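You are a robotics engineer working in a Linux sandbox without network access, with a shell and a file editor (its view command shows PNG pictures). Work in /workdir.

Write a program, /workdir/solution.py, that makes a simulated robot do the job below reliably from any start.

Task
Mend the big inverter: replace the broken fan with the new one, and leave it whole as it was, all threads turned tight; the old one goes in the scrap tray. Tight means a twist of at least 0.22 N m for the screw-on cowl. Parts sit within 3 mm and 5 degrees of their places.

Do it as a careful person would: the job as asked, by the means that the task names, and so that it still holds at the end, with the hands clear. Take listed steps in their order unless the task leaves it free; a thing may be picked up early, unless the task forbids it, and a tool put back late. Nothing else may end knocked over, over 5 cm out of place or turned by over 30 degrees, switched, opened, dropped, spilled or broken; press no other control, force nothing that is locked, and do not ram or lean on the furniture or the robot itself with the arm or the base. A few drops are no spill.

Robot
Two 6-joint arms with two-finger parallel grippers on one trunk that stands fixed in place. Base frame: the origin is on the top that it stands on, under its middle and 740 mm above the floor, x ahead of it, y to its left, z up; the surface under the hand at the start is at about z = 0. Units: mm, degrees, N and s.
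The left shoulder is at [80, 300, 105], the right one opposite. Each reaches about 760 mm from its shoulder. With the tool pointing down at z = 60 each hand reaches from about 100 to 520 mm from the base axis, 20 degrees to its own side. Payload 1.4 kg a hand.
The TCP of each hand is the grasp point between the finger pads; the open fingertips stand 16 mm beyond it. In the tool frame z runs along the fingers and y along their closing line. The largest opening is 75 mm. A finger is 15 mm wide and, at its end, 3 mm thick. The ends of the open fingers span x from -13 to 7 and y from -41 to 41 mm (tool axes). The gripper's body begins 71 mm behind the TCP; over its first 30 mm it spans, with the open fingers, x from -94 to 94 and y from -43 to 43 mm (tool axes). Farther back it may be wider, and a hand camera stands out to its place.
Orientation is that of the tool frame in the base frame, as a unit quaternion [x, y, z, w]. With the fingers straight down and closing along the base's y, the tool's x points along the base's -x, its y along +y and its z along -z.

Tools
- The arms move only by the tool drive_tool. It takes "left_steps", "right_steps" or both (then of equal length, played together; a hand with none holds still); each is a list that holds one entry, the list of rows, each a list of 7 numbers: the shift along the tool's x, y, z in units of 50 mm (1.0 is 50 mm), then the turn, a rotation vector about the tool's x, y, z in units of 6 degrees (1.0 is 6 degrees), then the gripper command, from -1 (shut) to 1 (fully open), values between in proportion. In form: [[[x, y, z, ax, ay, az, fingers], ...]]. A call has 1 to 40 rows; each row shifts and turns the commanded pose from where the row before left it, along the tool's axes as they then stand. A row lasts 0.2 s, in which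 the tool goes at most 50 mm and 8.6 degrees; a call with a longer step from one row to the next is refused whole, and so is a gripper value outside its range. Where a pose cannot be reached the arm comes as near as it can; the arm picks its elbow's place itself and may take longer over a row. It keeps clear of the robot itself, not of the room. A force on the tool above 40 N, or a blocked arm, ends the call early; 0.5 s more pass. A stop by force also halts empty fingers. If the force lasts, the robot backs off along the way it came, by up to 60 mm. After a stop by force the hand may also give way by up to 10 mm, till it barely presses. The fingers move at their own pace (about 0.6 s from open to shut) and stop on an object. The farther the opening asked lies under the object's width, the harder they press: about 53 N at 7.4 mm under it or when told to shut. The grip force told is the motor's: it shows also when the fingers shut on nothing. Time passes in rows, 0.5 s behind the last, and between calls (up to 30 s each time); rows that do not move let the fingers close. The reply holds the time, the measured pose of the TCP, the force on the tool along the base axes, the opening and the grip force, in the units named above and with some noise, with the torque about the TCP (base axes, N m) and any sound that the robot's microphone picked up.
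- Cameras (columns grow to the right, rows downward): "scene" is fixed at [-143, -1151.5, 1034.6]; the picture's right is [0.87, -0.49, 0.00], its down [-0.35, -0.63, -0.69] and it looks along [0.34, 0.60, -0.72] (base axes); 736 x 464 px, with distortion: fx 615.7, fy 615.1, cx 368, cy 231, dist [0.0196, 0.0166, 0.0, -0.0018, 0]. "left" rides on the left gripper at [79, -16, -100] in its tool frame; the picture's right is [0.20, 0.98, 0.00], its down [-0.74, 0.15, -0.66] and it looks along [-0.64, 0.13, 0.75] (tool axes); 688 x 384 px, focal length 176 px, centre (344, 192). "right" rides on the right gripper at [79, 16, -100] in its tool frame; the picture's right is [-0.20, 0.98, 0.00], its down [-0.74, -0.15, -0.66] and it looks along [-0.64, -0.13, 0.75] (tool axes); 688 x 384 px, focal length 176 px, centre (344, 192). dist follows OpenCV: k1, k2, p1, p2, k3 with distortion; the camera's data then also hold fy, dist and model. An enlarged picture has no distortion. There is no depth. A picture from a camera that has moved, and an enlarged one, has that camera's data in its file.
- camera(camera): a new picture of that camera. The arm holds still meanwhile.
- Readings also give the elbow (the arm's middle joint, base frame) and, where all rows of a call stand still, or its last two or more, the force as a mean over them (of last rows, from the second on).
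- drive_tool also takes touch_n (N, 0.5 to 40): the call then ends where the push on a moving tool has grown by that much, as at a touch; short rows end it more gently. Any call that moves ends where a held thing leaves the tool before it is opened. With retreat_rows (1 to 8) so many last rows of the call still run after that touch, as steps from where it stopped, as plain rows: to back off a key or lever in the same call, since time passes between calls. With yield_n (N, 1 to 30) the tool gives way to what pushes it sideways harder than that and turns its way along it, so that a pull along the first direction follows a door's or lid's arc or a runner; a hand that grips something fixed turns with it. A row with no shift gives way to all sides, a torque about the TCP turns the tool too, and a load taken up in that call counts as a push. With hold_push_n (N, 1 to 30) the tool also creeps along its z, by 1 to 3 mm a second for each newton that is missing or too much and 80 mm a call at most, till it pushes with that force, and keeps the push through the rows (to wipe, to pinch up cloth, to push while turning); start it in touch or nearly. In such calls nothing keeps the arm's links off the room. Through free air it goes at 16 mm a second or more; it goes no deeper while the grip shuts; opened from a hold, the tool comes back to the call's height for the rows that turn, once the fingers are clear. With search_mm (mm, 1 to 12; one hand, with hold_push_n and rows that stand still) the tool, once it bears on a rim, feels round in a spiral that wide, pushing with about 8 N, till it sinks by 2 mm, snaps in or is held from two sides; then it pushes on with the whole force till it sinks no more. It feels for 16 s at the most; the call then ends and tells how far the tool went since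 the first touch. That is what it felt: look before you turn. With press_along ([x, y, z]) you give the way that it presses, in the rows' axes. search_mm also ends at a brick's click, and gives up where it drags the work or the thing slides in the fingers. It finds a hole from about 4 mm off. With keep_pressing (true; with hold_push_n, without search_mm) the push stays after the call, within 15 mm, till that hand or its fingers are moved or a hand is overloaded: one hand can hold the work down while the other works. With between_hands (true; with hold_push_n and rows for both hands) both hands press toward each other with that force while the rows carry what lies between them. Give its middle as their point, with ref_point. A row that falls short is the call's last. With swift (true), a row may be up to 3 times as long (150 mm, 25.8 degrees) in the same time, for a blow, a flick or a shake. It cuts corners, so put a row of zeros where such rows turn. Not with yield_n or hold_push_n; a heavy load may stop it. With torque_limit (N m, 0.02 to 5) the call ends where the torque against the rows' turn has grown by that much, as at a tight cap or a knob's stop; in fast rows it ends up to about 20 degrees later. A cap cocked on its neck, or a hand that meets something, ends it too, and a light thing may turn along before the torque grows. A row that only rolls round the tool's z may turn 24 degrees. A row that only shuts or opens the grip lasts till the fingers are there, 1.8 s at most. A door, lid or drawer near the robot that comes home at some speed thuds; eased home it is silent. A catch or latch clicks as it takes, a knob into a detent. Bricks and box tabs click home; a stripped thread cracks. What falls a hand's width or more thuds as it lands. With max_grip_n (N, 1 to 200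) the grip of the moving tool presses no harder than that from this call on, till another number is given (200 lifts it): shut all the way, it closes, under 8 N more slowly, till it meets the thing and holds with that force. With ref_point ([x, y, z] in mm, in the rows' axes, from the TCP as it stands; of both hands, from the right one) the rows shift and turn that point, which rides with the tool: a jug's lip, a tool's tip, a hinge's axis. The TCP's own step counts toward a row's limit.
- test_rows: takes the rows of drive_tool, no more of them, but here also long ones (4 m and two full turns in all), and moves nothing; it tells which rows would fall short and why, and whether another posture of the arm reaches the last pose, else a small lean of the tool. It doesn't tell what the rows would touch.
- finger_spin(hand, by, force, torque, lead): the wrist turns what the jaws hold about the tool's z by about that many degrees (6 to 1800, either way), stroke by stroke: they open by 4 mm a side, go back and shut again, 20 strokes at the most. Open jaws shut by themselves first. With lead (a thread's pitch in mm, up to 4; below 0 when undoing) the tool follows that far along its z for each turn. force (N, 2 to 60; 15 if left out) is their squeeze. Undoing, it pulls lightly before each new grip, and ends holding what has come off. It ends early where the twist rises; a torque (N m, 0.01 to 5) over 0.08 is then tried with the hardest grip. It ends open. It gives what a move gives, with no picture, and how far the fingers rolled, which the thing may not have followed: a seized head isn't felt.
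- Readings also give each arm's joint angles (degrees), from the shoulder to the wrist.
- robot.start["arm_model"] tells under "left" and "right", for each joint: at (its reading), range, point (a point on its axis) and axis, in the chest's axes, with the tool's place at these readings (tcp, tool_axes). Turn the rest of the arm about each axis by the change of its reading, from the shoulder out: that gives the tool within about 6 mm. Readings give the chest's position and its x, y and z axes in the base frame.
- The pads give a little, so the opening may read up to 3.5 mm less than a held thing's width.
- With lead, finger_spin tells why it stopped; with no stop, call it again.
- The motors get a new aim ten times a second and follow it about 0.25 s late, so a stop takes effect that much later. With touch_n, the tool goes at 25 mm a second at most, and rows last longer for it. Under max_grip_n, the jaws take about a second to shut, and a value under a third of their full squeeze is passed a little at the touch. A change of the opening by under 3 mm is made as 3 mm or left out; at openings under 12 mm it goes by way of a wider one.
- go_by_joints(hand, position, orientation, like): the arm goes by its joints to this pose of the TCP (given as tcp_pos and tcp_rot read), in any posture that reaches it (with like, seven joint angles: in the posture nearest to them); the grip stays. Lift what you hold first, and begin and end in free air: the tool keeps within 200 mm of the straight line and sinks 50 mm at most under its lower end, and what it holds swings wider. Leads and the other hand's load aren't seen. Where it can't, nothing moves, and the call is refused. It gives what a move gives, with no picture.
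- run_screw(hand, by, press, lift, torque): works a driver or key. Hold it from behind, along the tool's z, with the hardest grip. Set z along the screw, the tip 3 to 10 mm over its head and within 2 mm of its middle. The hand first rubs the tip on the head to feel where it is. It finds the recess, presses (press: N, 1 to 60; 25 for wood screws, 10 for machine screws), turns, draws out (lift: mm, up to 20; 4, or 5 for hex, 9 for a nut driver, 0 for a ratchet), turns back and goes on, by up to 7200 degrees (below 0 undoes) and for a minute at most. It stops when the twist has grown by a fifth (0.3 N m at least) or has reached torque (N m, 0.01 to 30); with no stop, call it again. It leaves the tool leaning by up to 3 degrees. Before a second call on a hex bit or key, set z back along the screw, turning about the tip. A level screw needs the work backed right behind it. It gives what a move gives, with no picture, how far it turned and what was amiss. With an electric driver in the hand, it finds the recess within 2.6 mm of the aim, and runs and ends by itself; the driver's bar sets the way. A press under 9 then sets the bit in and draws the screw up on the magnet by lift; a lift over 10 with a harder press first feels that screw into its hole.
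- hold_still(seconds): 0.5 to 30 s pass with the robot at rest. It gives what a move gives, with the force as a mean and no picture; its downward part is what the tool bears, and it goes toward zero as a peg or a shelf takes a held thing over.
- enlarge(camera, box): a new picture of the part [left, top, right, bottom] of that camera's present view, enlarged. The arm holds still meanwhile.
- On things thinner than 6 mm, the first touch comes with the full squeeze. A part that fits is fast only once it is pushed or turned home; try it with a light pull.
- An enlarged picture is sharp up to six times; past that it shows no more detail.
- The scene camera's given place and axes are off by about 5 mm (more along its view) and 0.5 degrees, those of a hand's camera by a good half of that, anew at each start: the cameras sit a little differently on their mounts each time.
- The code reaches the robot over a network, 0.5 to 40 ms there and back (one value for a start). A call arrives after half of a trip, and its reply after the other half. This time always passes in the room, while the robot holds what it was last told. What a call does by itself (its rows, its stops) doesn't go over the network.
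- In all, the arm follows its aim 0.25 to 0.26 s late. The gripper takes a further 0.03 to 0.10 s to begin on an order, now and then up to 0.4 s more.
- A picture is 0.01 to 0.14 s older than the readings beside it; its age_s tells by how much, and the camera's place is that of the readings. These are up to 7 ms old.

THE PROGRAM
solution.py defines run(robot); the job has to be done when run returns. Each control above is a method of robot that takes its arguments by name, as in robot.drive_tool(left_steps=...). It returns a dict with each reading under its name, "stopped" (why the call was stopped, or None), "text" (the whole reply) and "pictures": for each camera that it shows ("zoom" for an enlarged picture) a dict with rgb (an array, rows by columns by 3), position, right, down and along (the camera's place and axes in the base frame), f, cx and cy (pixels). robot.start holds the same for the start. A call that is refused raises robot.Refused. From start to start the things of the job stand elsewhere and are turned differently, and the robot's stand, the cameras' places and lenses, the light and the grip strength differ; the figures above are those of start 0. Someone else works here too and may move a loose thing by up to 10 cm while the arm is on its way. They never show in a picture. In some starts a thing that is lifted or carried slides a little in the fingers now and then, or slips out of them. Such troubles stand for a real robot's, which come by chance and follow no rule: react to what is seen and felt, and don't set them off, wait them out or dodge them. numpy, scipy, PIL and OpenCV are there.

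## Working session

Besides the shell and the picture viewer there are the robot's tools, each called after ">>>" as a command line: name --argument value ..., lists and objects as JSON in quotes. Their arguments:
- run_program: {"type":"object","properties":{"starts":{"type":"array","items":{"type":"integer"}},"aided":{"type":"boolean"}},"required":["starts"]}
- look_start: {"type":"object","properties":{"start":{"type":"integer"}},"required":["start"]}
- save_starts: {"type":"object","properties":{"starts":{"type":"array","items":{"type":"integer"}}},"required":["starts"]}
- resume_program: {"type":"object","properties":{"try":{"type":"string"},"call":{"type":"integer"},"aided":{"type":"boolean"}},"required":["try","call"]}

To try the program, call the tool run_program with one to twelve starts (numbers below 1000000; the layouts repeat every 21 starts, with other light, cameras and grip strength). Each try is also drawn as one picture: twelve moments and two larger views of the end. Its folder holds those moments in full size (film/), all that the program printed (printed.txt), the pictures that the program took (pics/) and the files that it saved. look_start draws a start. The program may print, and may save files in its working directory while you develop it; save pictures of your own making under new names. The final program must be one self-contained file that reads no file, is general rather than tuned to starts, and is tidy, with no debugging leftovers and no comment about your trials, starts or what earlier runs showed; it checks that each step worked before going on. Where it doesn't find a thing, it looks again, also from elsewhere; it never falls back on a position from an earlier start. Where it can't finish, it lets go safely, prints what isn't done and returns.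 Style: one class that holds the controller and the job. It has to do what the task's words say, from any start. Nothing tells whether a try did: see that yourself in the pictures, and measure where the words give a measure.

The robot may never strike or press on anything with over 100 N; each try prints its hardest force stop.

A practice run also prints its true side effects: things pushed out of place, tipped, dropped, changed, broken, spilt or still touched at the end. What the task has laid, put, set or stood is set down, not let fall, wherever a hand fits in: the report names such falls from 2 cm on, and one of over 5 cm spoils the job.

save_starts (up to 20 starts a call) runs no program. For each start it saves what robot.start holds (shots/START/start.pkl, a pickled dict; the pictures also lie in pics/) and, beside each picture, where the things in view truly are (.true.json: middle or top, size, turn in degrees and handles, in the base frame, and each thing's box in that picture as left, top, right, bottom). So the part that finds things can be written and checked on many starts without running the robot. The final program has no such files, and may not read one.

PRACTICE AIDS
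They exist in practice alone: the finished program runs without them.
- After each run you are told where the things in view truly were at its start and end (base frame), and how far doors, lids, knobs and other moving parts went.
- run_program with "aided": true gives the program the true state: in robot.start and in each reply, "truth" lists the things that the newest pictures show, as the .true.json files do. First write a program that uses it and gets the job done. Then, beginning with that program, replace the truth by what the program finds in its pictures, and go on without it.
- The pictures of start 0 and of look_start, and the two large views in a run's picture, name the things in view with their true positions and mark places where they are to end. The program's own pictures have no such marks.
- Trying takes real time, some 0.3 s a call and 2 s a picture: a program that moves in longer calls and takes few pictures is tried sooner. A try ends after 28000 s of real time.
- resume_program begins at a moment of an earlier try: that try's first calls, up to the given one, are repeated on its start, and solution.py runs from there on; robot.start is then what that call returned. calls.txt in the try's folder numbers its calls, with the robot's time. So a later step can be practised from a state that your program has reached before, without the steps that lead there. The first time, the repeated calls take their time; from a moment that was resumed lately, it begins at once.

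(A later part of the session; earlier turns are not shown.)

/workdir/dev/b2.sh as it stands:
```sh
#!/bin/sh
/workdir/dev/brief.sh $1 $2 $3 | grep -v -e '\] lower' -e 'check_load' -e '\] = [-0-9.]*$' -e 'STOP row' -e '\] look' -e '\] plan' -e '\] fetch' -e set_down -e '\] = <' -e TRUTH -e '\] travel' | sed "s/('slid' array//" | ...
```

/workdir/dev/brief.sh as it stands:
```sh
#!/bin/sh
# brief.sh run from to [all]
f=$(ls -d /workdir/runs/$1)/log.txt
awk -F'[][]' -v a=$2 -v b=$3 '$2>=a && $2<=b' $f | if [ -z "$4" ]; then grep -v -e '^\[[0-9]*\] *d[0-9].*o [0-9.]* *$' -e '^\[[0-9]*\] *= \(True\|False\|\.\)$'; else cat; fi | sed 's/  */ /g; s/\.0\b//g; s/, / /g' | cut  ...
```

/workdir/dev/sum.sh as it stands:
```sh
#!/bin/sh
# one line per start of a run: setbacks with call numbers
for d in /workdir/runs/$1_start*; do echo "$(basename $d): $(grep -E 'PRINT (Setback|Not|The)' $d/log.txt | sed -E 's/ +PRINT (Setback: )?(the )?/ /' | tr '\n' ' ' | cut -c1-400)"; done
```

>>> run_program --starts '[54,56,57,68,69,70]' --aided true

```text
start 54: the program ran to its end; ended at 678 s after 426 calls; force stops 0; side effects: none; picture: runs/029_start54/film.png
truly, at the start (base frame, mm): big inverter middle [359.0, -201.0, 49.0], turned -92.0 degrees; new fan middle [121.0, -170.0, 21.0], turned 103.0 degrees; screw-on cowl middle [358.0, -246.0, 118.0], turned -90.0 degrees; mend scrap top [296.0, -593.0, 4.0], turned -76.0 degrees; scrap tray middle [296.0, -593.0, 15.0], turned -76.0 degrees
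truly, at the end (base frame, mm): big inverter middle [359.0, -201.0, 49.0], turned -92.0 degrees; dust filter middle [234.0, 53.0, 17.0], turned 161.0 degrees; new fan middle [358.0, -246.0, 76.0], turned 89.0 degrees; screw-on cowl middle [432.0, -446.0, 32.0], turned -121.0 degrees; broken fan middle [297.0, -593.0, 25.0], turned 104.0 degrees; mend scrap top [296.0, -593.0, 4.0], turned -76.0 degrees; scrap tray middle [296.0, -593.0, 15.0], turned -76.0 degrees; leaflet middle [654.0, -362.0, 203.0], turned -90.0 degrees
inject cowl edge
Setback: the cowl slipped out of the hand.
inject filter edge
Setback: the filter slipped out of the hand.

start 56: the program ran to its end; ended at 1199 s after 459 calls; force stops 0; side effects: none; picture: runs/029_start56/film.png
truly, at the start (base frame, mm): big inverter middle [358.0, -151.0, 49.0], turned -91.0 degrees; new fan middle [298.0, 196.0, 21.0], turned 77.0 degrees; screw-on cowl middle [358.0, -196.0, 118.0], turned -91.0 degrees; mend scrap top [365.0, -539.0, 4.0], turned -119.0 degrees; scrap tray middle [365.0, -539.0, 15.0], turned -119.0 degrees; leaflet middle [657.0, -87.0, 203.0], turned -93.0 degrees
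truly, at the end (base frame, mm): big inverter middle [358.0, -151.0, 49.0], turned -91.0 degrees; dust filter middle [358.0, -196.0, 102.0], turned -91.0 degrees; new fan middle [298.0, 196.0, 21.0], turned 77.0 degrees; screw-on cowl middle [427.0, -397.0, 32.0], turned -99.0 degrees; mend scrap top [365.0, -539.0, 4.0], turned -119.0 degrees; scrap tray middle [365.0, -539.0, 15.0], turned -119.0 degrees; leaflet middle [657.0, -87.0, 203.0], turned -93.0 degrees
inject cowl edge
Setback: the cowl slipped out of the hand.
Setback: a pose is beyond the right arm.

start 57: the program ran to its end; ended at 635 s after 417 calls; force stops 0; side effects: none; picture: runs/029_start57/film.png
truly, at the start (base frame, mm): big inverter middle [422.0, -299.0, 49.0], turned -94.0 degrees; new fan middle [396.0, -97.0, 21.0], turned -176.0 degrees; screw-on cowl middle [420.0, -344.0, 118.0], turned -94.0 degrees; mend scrap top [225.0, -608.0, 4.0], turned -117.0 degrees; scrap tray middle [225.0, -608.0, 15.0], turned -117.0 degrees
truly, at the end (base frame, mm): big inverter middle [423.0, -299.0, 49.0], turned -94.0 degrees; dust filter middle [254.0, -196.0, 17.0], turned -60.0 degrees; new fan middle [420.0, -344.0, 76.0], turned 86.0 degrees; screw-on cowl middle [227.0, -369.0, 32.0], turned -30.0 degrees; broken fan middle [224.0, -609.0, 25.0], turned 152.0 degrees; mend scrap top [225.0, -608.0, 4.0], turned -117.0 degrees; scrap tray middle [225.0, -608.0, 15.0], turned -117.0 degrees; leaflet middle [656.0, -277.0, 203.0], turned -90.0 degrees
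inject cowl edge
Setback: the cowl slipped out of the hand.
inject old fan edge
Setback: the old fan slipped out of the hand.
inject new fan edge
Setback: the new fan slipped out of the hand.
Setback: the new fan slipped out of the hand.

start 68: the program ran to its end; ended at 711 s after 321 calls; force stops 0; side effects: none; picture: runs/029_start68/film.png
truly, at the start (base frame, mm): big inverter middle [356.0, -313.0, 49.0], turned -137.0 degrees; new fan middle [307.0, -90.0, 21.0], turned 26.0 degrees; screw-on cowl middle [323.0, -344.0, 118.0], turned -130.0 degrees; mend scrap top [273.0, -618.0, 4.0], turned -114.0 degrees; leaflet middle [648.0, -319.0, 203.0], turned -89.0 degrees; scrap tray middle [273.0, -618.0, 15.0], turned -114.0 degrees
truly, at the end (base frame, mm): big inverter middle [356.0, -313.0, 49.0], turned -137.0 degrees; dust filter middle [323.0, -343.0, 102.0], turned -138.0 degrees; new fan middle [307.0, -90.0, 21.0], turned 26.0 degrees; screw-on cowl middle [194.0, -9.0, 32.0], turned 105.0 degrees; mend scrap top [273.0, -618.0, 4.0], turned -114.0 degrees; scrap tray middle [273.0, -618.0, 15.0], turned -114.0 degrees; leaflet middle [648.0, -319.0, 203.0], turned -89.0 degrees
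Setback: the cowl slipped out of the hand.
inject cowl edge
Setback: the cowl slipped out of the hand.
Setback: the cowl slipped out of the hand.
Setback: the cowl slipped out of the hand.
Not done (the cowl slipped out of the hand): take the cowl off, take the filter out, scrap the old fan, fit the new fan, put the filter back, screw the cowl on tight.

start 69: the program ran to its end; ended at 760 s after 495 calls; force stops 0; side effects: none; picture: runs/029_start69/film.png
truly, at the start (base frame, mm): big inverter middle [344.0, -263.0, 49.0], turned -73.0 degrees; new fan middle [334.0, -36.0, 21.0], turned -41.0 degrees; screw-on cowl middle [357.0, -306.0, 118.0], turned -73.0 degrees; mend scrap top [256.0, -532.0, 4.0], turned -81.0 degrees; scrap tray middle [256.0, -532.0, 15.0], turned -81.0 degrees; leaflet middle [658.0, -331.0, 203.0], turned -92.0 degrees
truly, at the end (base frame, mm): big inverter middle [344.0, -263.0, 49.0], turned -73.0 degrees; dust filter middle [431.0, -482.0, 17.0], turned -150.0 degrees; new fan middle [357.0, -306.0, 76.0], turned -73.0 degrees; screw-on cowl middle [220.0, 163.0, 32.0], turned 106.0 degrees; broken fan middle [256.0, -534.0, 25.0], turned -81.0 degrees; mend scrap top [257.0, -532.0, 4.0], turned -81.0 degrees; scrap tray middle [257.0, -532.0, 15.0], turned -81.0 degrees; leaflet middle [658.0, -331.0, 203.0], turned -92.0 degrees
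Setback: the inverter was not found.
inject cowl tilted
Setback: the cowl slipped out of the hand.
inject filter edge
Setback: the filter slipped out of the hand.
inject old fan edge
Setback: the old fan slipped out of the hand.
inject new fan tilted
Setback: the new fan slipped out of the hand.

start 70: the program ran to its end; ended at 554 s after 287 calls; force stops 0; side effects: none; picture: runs/029_start70/film.png
truly, at the start (base frame, mm): big inverter middle [323.0, -196.0, 49.0], turned -158.0 degrees; new fan middle [133.0, 89.0, 21.0], turned -63.0 degrees; screw-on cowl middle [282.0, -213.0, 118.0], turned -154.0 degrees; mend scrap top [210.0, -457.0, 4.0], turned -124.0 degrees; leaflet middle [657.0, -190.0, 203.0], turned -91.0 degrees; scrap tray middle [210.0, -457.0, 15.0], turned -124.0 degrees
truly, at the end (base frame, mm): big inverter middle [323.0, -196.0, 49.0], turned -158.0 degrees; dust filter middle [282.0, -213.0, 102.0], turned -131.0 degrees; new fan middle [133.0, 89.0, 21.0], turned -63.0 degrees; screw-on cowl middle [254.0, -12.0, 32.0], turned -120.0 degrees; mend scrap top [210.0, -457.0, 4.0], turned -124.0 degrees; scrap tray middle [210.0, -457.0, 15.0], turned -124.0 degrees; leaflet middle [657.0, -190.0, 203.0], turned -91.0 degrees
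inject cowl edge
Setback: the cowl slipped out of the hand.
Setback: the cowl slipped out of the hand.
inject filter edge
Setback: the filter slipped out of the hand.
Setback: the fingers missed the filter.
Setback: the fingers missed the filter.
Setback: the fingers missed the filter.
Not done (the fingers missed the filter): take the filter out, scrap the old fan, fit the new fan, put the filter back, screw the cowl on tight.
```

```bash
cd /workdir; dev/sum.sh 029 | cut -c1-330; dev/b2.sh 029_start70 215 287 125 | grep -v -e approach -e study | head -30;  dev/b2.sh 029_start69 0 70 125 | grep -e inverter | head
```

```text
029_start54: [144] cowl slipped out of the hand. [227] filter slipped out of the hand. 
029_start56: [162] cowl slipped out of the hand. [398] a pose is beyond the right arm. [459] Not done: dev time limit 
029_start57: [157] cowl slipped out of the hand. [271] old fan slipped out of the hand. [346] new fan slipped out of the hand. [368] new fan slipped out of the hand. 
029_start68: [139] cowl slipped out of the hand. [194] cowl slipped out of the hand. [229] cowl slipped out of the hand. [319] cowl slipped out of the hand. [319] Not done (the cowl slipped out of the hand): take the cowl off, take the filter out, scrap the old fan, fit the new fan, put the filter back, screw the cowl on tight. 
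029_start69: [44] inverter was not found. [194] cowl slipped out of the hand. [229] filter slipped out of the hand. [311] old fan slipped out of the hand. [442] new fan slipped out of the hand. 
029_start70: [133] cowl slipped out of the hand. [156] cowl slipped out of the hand. [235] filter slipped out of the hand. [250] fingers missed the filter. [271] fingers missed the filter. [285] fingers missed the filter. [285] Not done (the fingers missed the filter): take the filter out, scrap the old fan, fit the new fan, put
[216] INJECT filter edge
[218] find_fallen right
[220] search filter
[225] t33 filter OK [ 280.7 -211. 107.6] lean 0 axis [0. 0. 1.] truth ([282 -213 102] 0)
[228] t34 filter OK [ 278.4 -218.6 116.8] lean 5 axis [-0.1 0. 1. ] truth ([282 -213 102] 0)
[232] t35 filter OK [ 274.3 -205.8 121.1] lean 1 axis [ 0. -0. 1.] truth ([282 -213 102] 0)
[235] t36 filter OK [ 280.8 -211.8 107.5] lean 0 axis [0. 0. 1.] truth ([282 -213 102] 0)
[235] PRINT Setback: the filter slipped out of the hand.
[235] = (right grip(w17 c1 phi10) None)
[241] t37 filter OK [ 273.3 -211.8 117.1] lean 0 axis [ 0. -0. 1.] truth ([282 -213 102] 0)
[248] clasp right filter grip(w17 c1 phi10)
[250] PRINT Setback: the fingers missed the filter.
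[250] = (right grip(w17 c1 phi10) None)
[255] t38 filter OK [ 274.1 -211.7 116. ] lean 0 axis [0. 0. 1.] truth ([282 -213 102] 0)
[255] = (right grip(w17 c1 phi10) None)
[259] t39 filter OK [ 274.3 -211.6 115.7] lean 0 axis [-0. 0. 1.] truth ([282 -213 102] 0)
[259] = (right grip(w17 c1 phi10) None)
[263] t40 filter OK [ 274.1 -211.6 116.1] lean 0 axis [0. 0. 1.] truth ([282 -213 102] 0)
[269] clasp right filter grip(w17 c1 phi10)
[271] PRINT Setback: the fingers missed the filter.
[271] = (right grip(w17 c1 phi10) None)
[277] t41 filter OK [ 272.7 -211.9 117.9] lean 0 axis [ 0. -0. 1.] truth ([282 -213 102] 0)
[283] clasp right filter grip(w17 c1 phi10)
[285] PRINT Setback: the fingers missed the filter.
[285] PRINT Not done (the fingers missed the filter): take the filter out scrap the old fan fit the new fan put the filter ba
[285] n.py" line 1727 in _a
[285] STEP <lambda> real 850s
[285] STEP <lambda> real 850s
[34] find_inverter <358.2 -304.4 0 y0 l0> 2 None
[38] v10 inverter FAIL <357.3 -304.8 1 y-72.3 l0.2> 0.69 40 truth ([344 -263] 0 -73 0)
[40] v11 inverter FAIL <358 -305.5 0.6 y-72.6 l0.2> 0.59 32 truth ([344 -263] 0 -73 0)
[44] v12 inverter FAIL <358.3 -304.9 0.6 y-72.2 l0.1> 0.74 34 truth ([344 -263] 0 -73 0)
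[44] PRINT Setback: the inverter was not found.
[68] find_inverter <358.2 -304.1 0 y0 l0> 2 None
```

```bash
cd /workdir; dev/b2.sh 029_start56 130 460 125 | grep -v -e ' v[0-9]* cowl FAIL' | awk '/study/{s++; if(s>6) next} /FAIL/{f++; if(f>6) next} {print}' | head -64; python3 dev/ov.py 029.69:10 029.69:11 029.69:12 029.70:37
```

```text
[130] v19 cowl OK <363.8 -195.9 133.5 y153.7 l1.6> 0.80 84 ([ 0.3 0.8 0.  -0.7 0.1 -0.5])) truth ([361 -196] 132 -26 2)
[133] INJECT cowl edge
[135] find_fallen right
[137] search cowl
[138] study cowl [ 273.1 -219.9 0. ]
[143] t20 cowl FAIL truth ([170 -214 32] 155)
[146] t21 cowl FAIL truth ([170 -214 32] 155)
[146] study cowl [ 336. -192. 88.]
[150] t22 cowl OK [ 367.6 -194.3 55.6] lean 175 axis [-0. 0.1 -1. ] truth ([170 -214 32] 155)
[154] t23 cowl OK [ 366.3 -189.7 56.2] lean 176 axis [-0. -0. -1.] truth ([170 -214 32] 155)
[155] study cowl [ 184. -212. 0.]
[159] t24 cowl OK [ 172.8 -211.5 33.2] lean 154 axis [-0.4 0. -0.9] truth ([170 -214 32] 155)
[162] t25 cowl OK [ 171.6 -210.4 32.1] lean 155 axis [-0.4 0. -0.9] truth ([170 -214 32] 155)
[162] PRINT Setback: the cowl slipped out of the hand.
[162] = (right grip(w4 c35 phi155) <437.7 -391.5 62.2 y-60 l24>)
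[163] approach right <170.5 -162.8 76 y14.2 l9.6> [13.5 -1.5 29. ]
[170] t26 cowl OK [ 172. -211.3 32.3] lean 155 axis [-0.4 0. -0.9] truth ([170 -214 32] 155)
[170] = (right grip(w4 c25 phi180) <434.5 -388.2 62.2 y-30 l24>)
[171] approach right <160.1 -171.2 82.2 y39.7 l25.5> [13.7 -1.6 28.9]
[176] t27 cowl OK [ 169.8 -212.5 34. ] lean 154 axis [-0.4 0. -0.9] truth ([170 -214 32] 155)
[176] = (right grip(w4 c35 phi155) <437.7 -391.5 62.2 y-60 l24>)
[177] approach right <180.5 -161.3 72.4 y1.9 l3.5> [14. -1.3 28.8]
[182] t28 cowl OK [ 172.5 -211.7 33.5] lean 155 axis [-0.4 0. -0.9] truth ([170 -214 32] 155)
[182] = (right grip(w4 c35 phi155) <438.9 -395.9 62.2 y-90 l24>)
[183] approach right <171.6 -163.5 76.8 y13.6 l8.9> [13.3 -1.3 29.1]
[188] t29 cowl OK [ 172.9 -211.5 33.3] lean 155 axis [-0.4 0.1 -0.9] truth ([170 -214 32] 155)
[188] = (right grip(w4 c35 phi155) <438.9 -395.9 62.2 y-90 l24>)
[189] approach right <181.6 -161 72.9 y2.9 l4.6> [13.2 -1.6 29.1]
[194] t30 cowl OK [ 172.4 -212.8 31.5] lean 155 axis [-0.4 0. -0.9] truth ([170 -214 32] 155)
[200] clasp right cowl grip(w4 c35 phi155)
[204] approach right <437.8 -342.9 68.7 y-0 l1.2> [ 0. 0. 72.]
[211] put right <438.9 -395.9 62.2 y-90 l24>
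[229] t33 cowl OK [ 427.5 -399.6 32.3] lean 155 axis [-0.4 0.1 -0.9] truth ([427 -397 32] 155)
[229] = (right grip(w44 c25 phi90) <180 41.4 31.1 y-0 l35>)
[230] approach right <380.2 -421.5 64.1 y88.5 l65> [-26.6 -13.4 11.6]
[236] t34 cowl FAIL truth ([427 -397 32] 155)
[236] search cowl (0 88)
[237] study cowl [ 431.7 -400.1 0. ]
[243] t35 cowl OK [ 430.7 -398.8 30.3] lean 155 axis [-0.4 0.1 -0.9] truth ([427 -397 32] 155)
[246] t36 cowl OK [ 428.9 -397.5 31.1] lean 155 axis [-0.4 0.1 -0.9] truth ([427 -397 32] 155)
[246] = (right grip(w44 c25 phi90) <417.4 -395.9 31.5 y180 l35>)
[247] approach right <377.5 -400.1 65.5 y-89.8 l65.5> [-29.1 -1.1 13.3]
[252] t37 cowl OK [ 430.3 -399.9 33. ] lean 156 axis [-0.4 0. -0.9] truth ([427 -397 32] 155)
[252] = (right grip(w44 c25 phi90) <417.4 -395.9 31.1 y-90 l35>)
[253] approach right <378.5 -403.4 66.5 y-88.1 l66.4> [-29.3 -1.7 12.8]
[257] t38 cowl OK [ 429.2 -400.4 32.3] lean 156 axis [-0.4 0. -0.9] truth ([427 -397 32] 155)
[257] = (right grip(w44 c25 phi90) <180 41.4 31.5 y25.3 l35>)
[258] approach right <385.8 -431.9 61.4 y98.8 l66.9> [-24.1 -18.5 10.1]
[263] t39 cowl OK [ 431.2 -396.9 31.8] lean 155 axis [-0.4 0.1 -0.9] truth ([427 -397 32] 155)
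[263] = (right grip(w44 c25 phi90) <180 41.4 31.1 y-0 l35>)
[264] approach right <382.5 -413.4 64.5 y-96.4 l64.8> [-27.6 -10.6 12.2]
[270] t40 cowl OK [ 440.4 -402.5 49.3] lean 25 axis [ 0.4 -0. 0.9] truth ([427 -397 32] 155)
[270] = (right grip(w48 c13 phi30) None)
[271] approach right <449.5 -405.4 80.4 y13.6 l11.4> [13.4 -1.4 29. ]
[278] t41 cowl OK [ 427.8 -398.1 33.2] lean 155 axis [-0.4 0.1 -0.9] truth ([427 -397 32] 155)
[278] = (right grip(w44 c25 phi90) <417.4 -395.9 31.1 y-144.8 l35>)
[279] approach right <376.8 -399.8 68.1 y-90.3 l64.9> [-29. -0.6 13.6]
[285] t42 cowl OK [ 440.8 -402.2 47.3] lean 26 axis [ 0.4 -0.1 0.9] truth ([427 -397 32] 155)
[285] = (right grip(w48 c19 phi45) <430 -395.9 0 y-90 l0>)
[286] approach right <448.4 -407 77.3 y16.8 l26.3> [14. -1.9 28.7]
[293] t43 cowl OK [ 428.5 -396.9 34.5] lean 155 axis [-0.4 0.1 -0.9] truth ([427 -397 32] 155)
[293] = (right grip(w44 c25 phi90) <421.8 -395.9 20.3 y90 l22>)
[294] approach right <378.4 -411.8 67.4 y100.9 l67> [-28.5 -7.5 12.5]
[300] t44 cowl OK [ 430.5 -397.6 32.3] lean 155 axis [-0.4 0.1 -0.9] truth ([427 -397 32] 155)
```

View /workdir/pics/a.png

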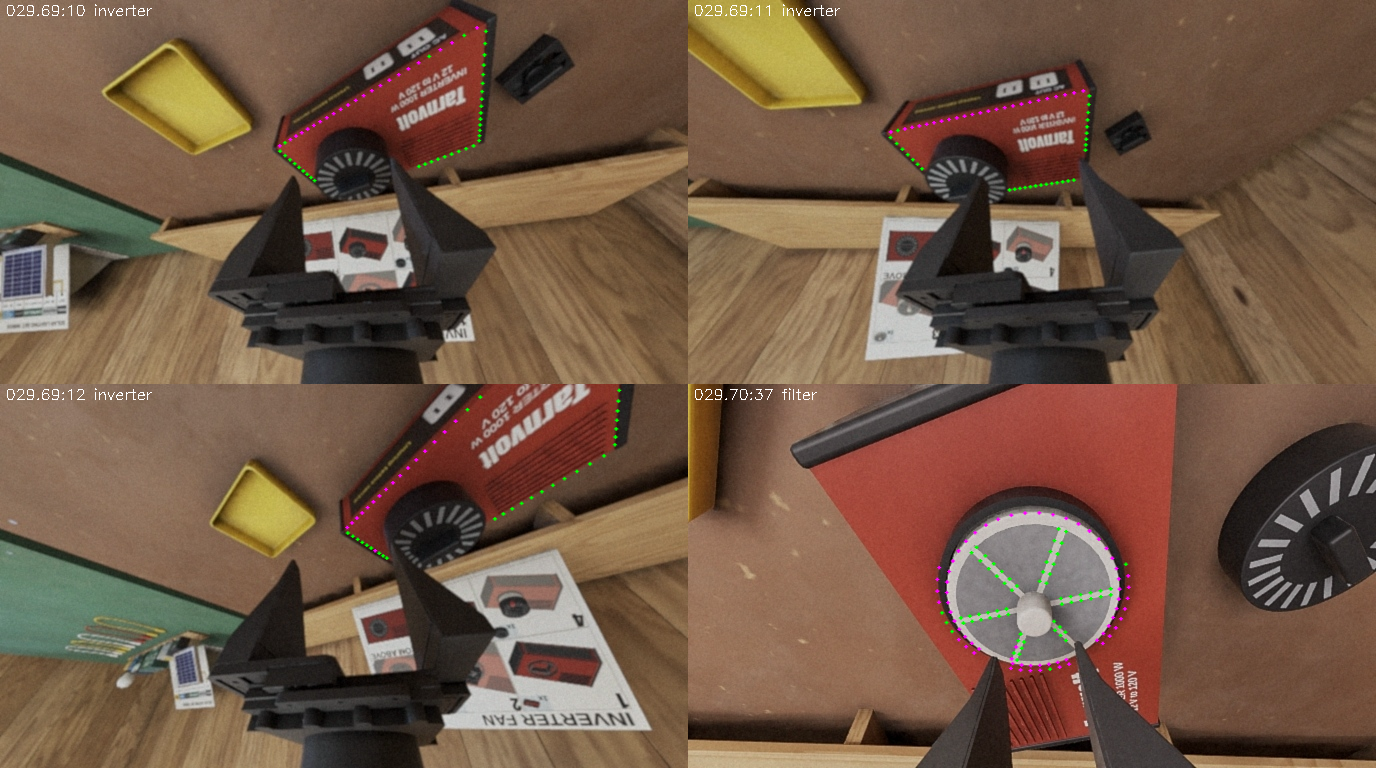

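```bash
cd /workdir; wc -l src/*.py; cat dev/build.sh
```

```text
   48 src/drops.py
   27 src/inject.py
  498 src/part1.py
   55 src/part2.py
 1101 src/part3.py
   74 src/tail.py
 1803 total
#!/bin/sh
cd /workdir/src; cat part1.py part2.py part3.py > /tmp/core.py
if [ "$1" = final ]; then cp /tmp/core.py ../solution.py; else cat /tmp/core.py tail.py > ../solution.py; fi
python3 -c "import ast;ast.parse(open('/workdir/solution.py').read())"
```

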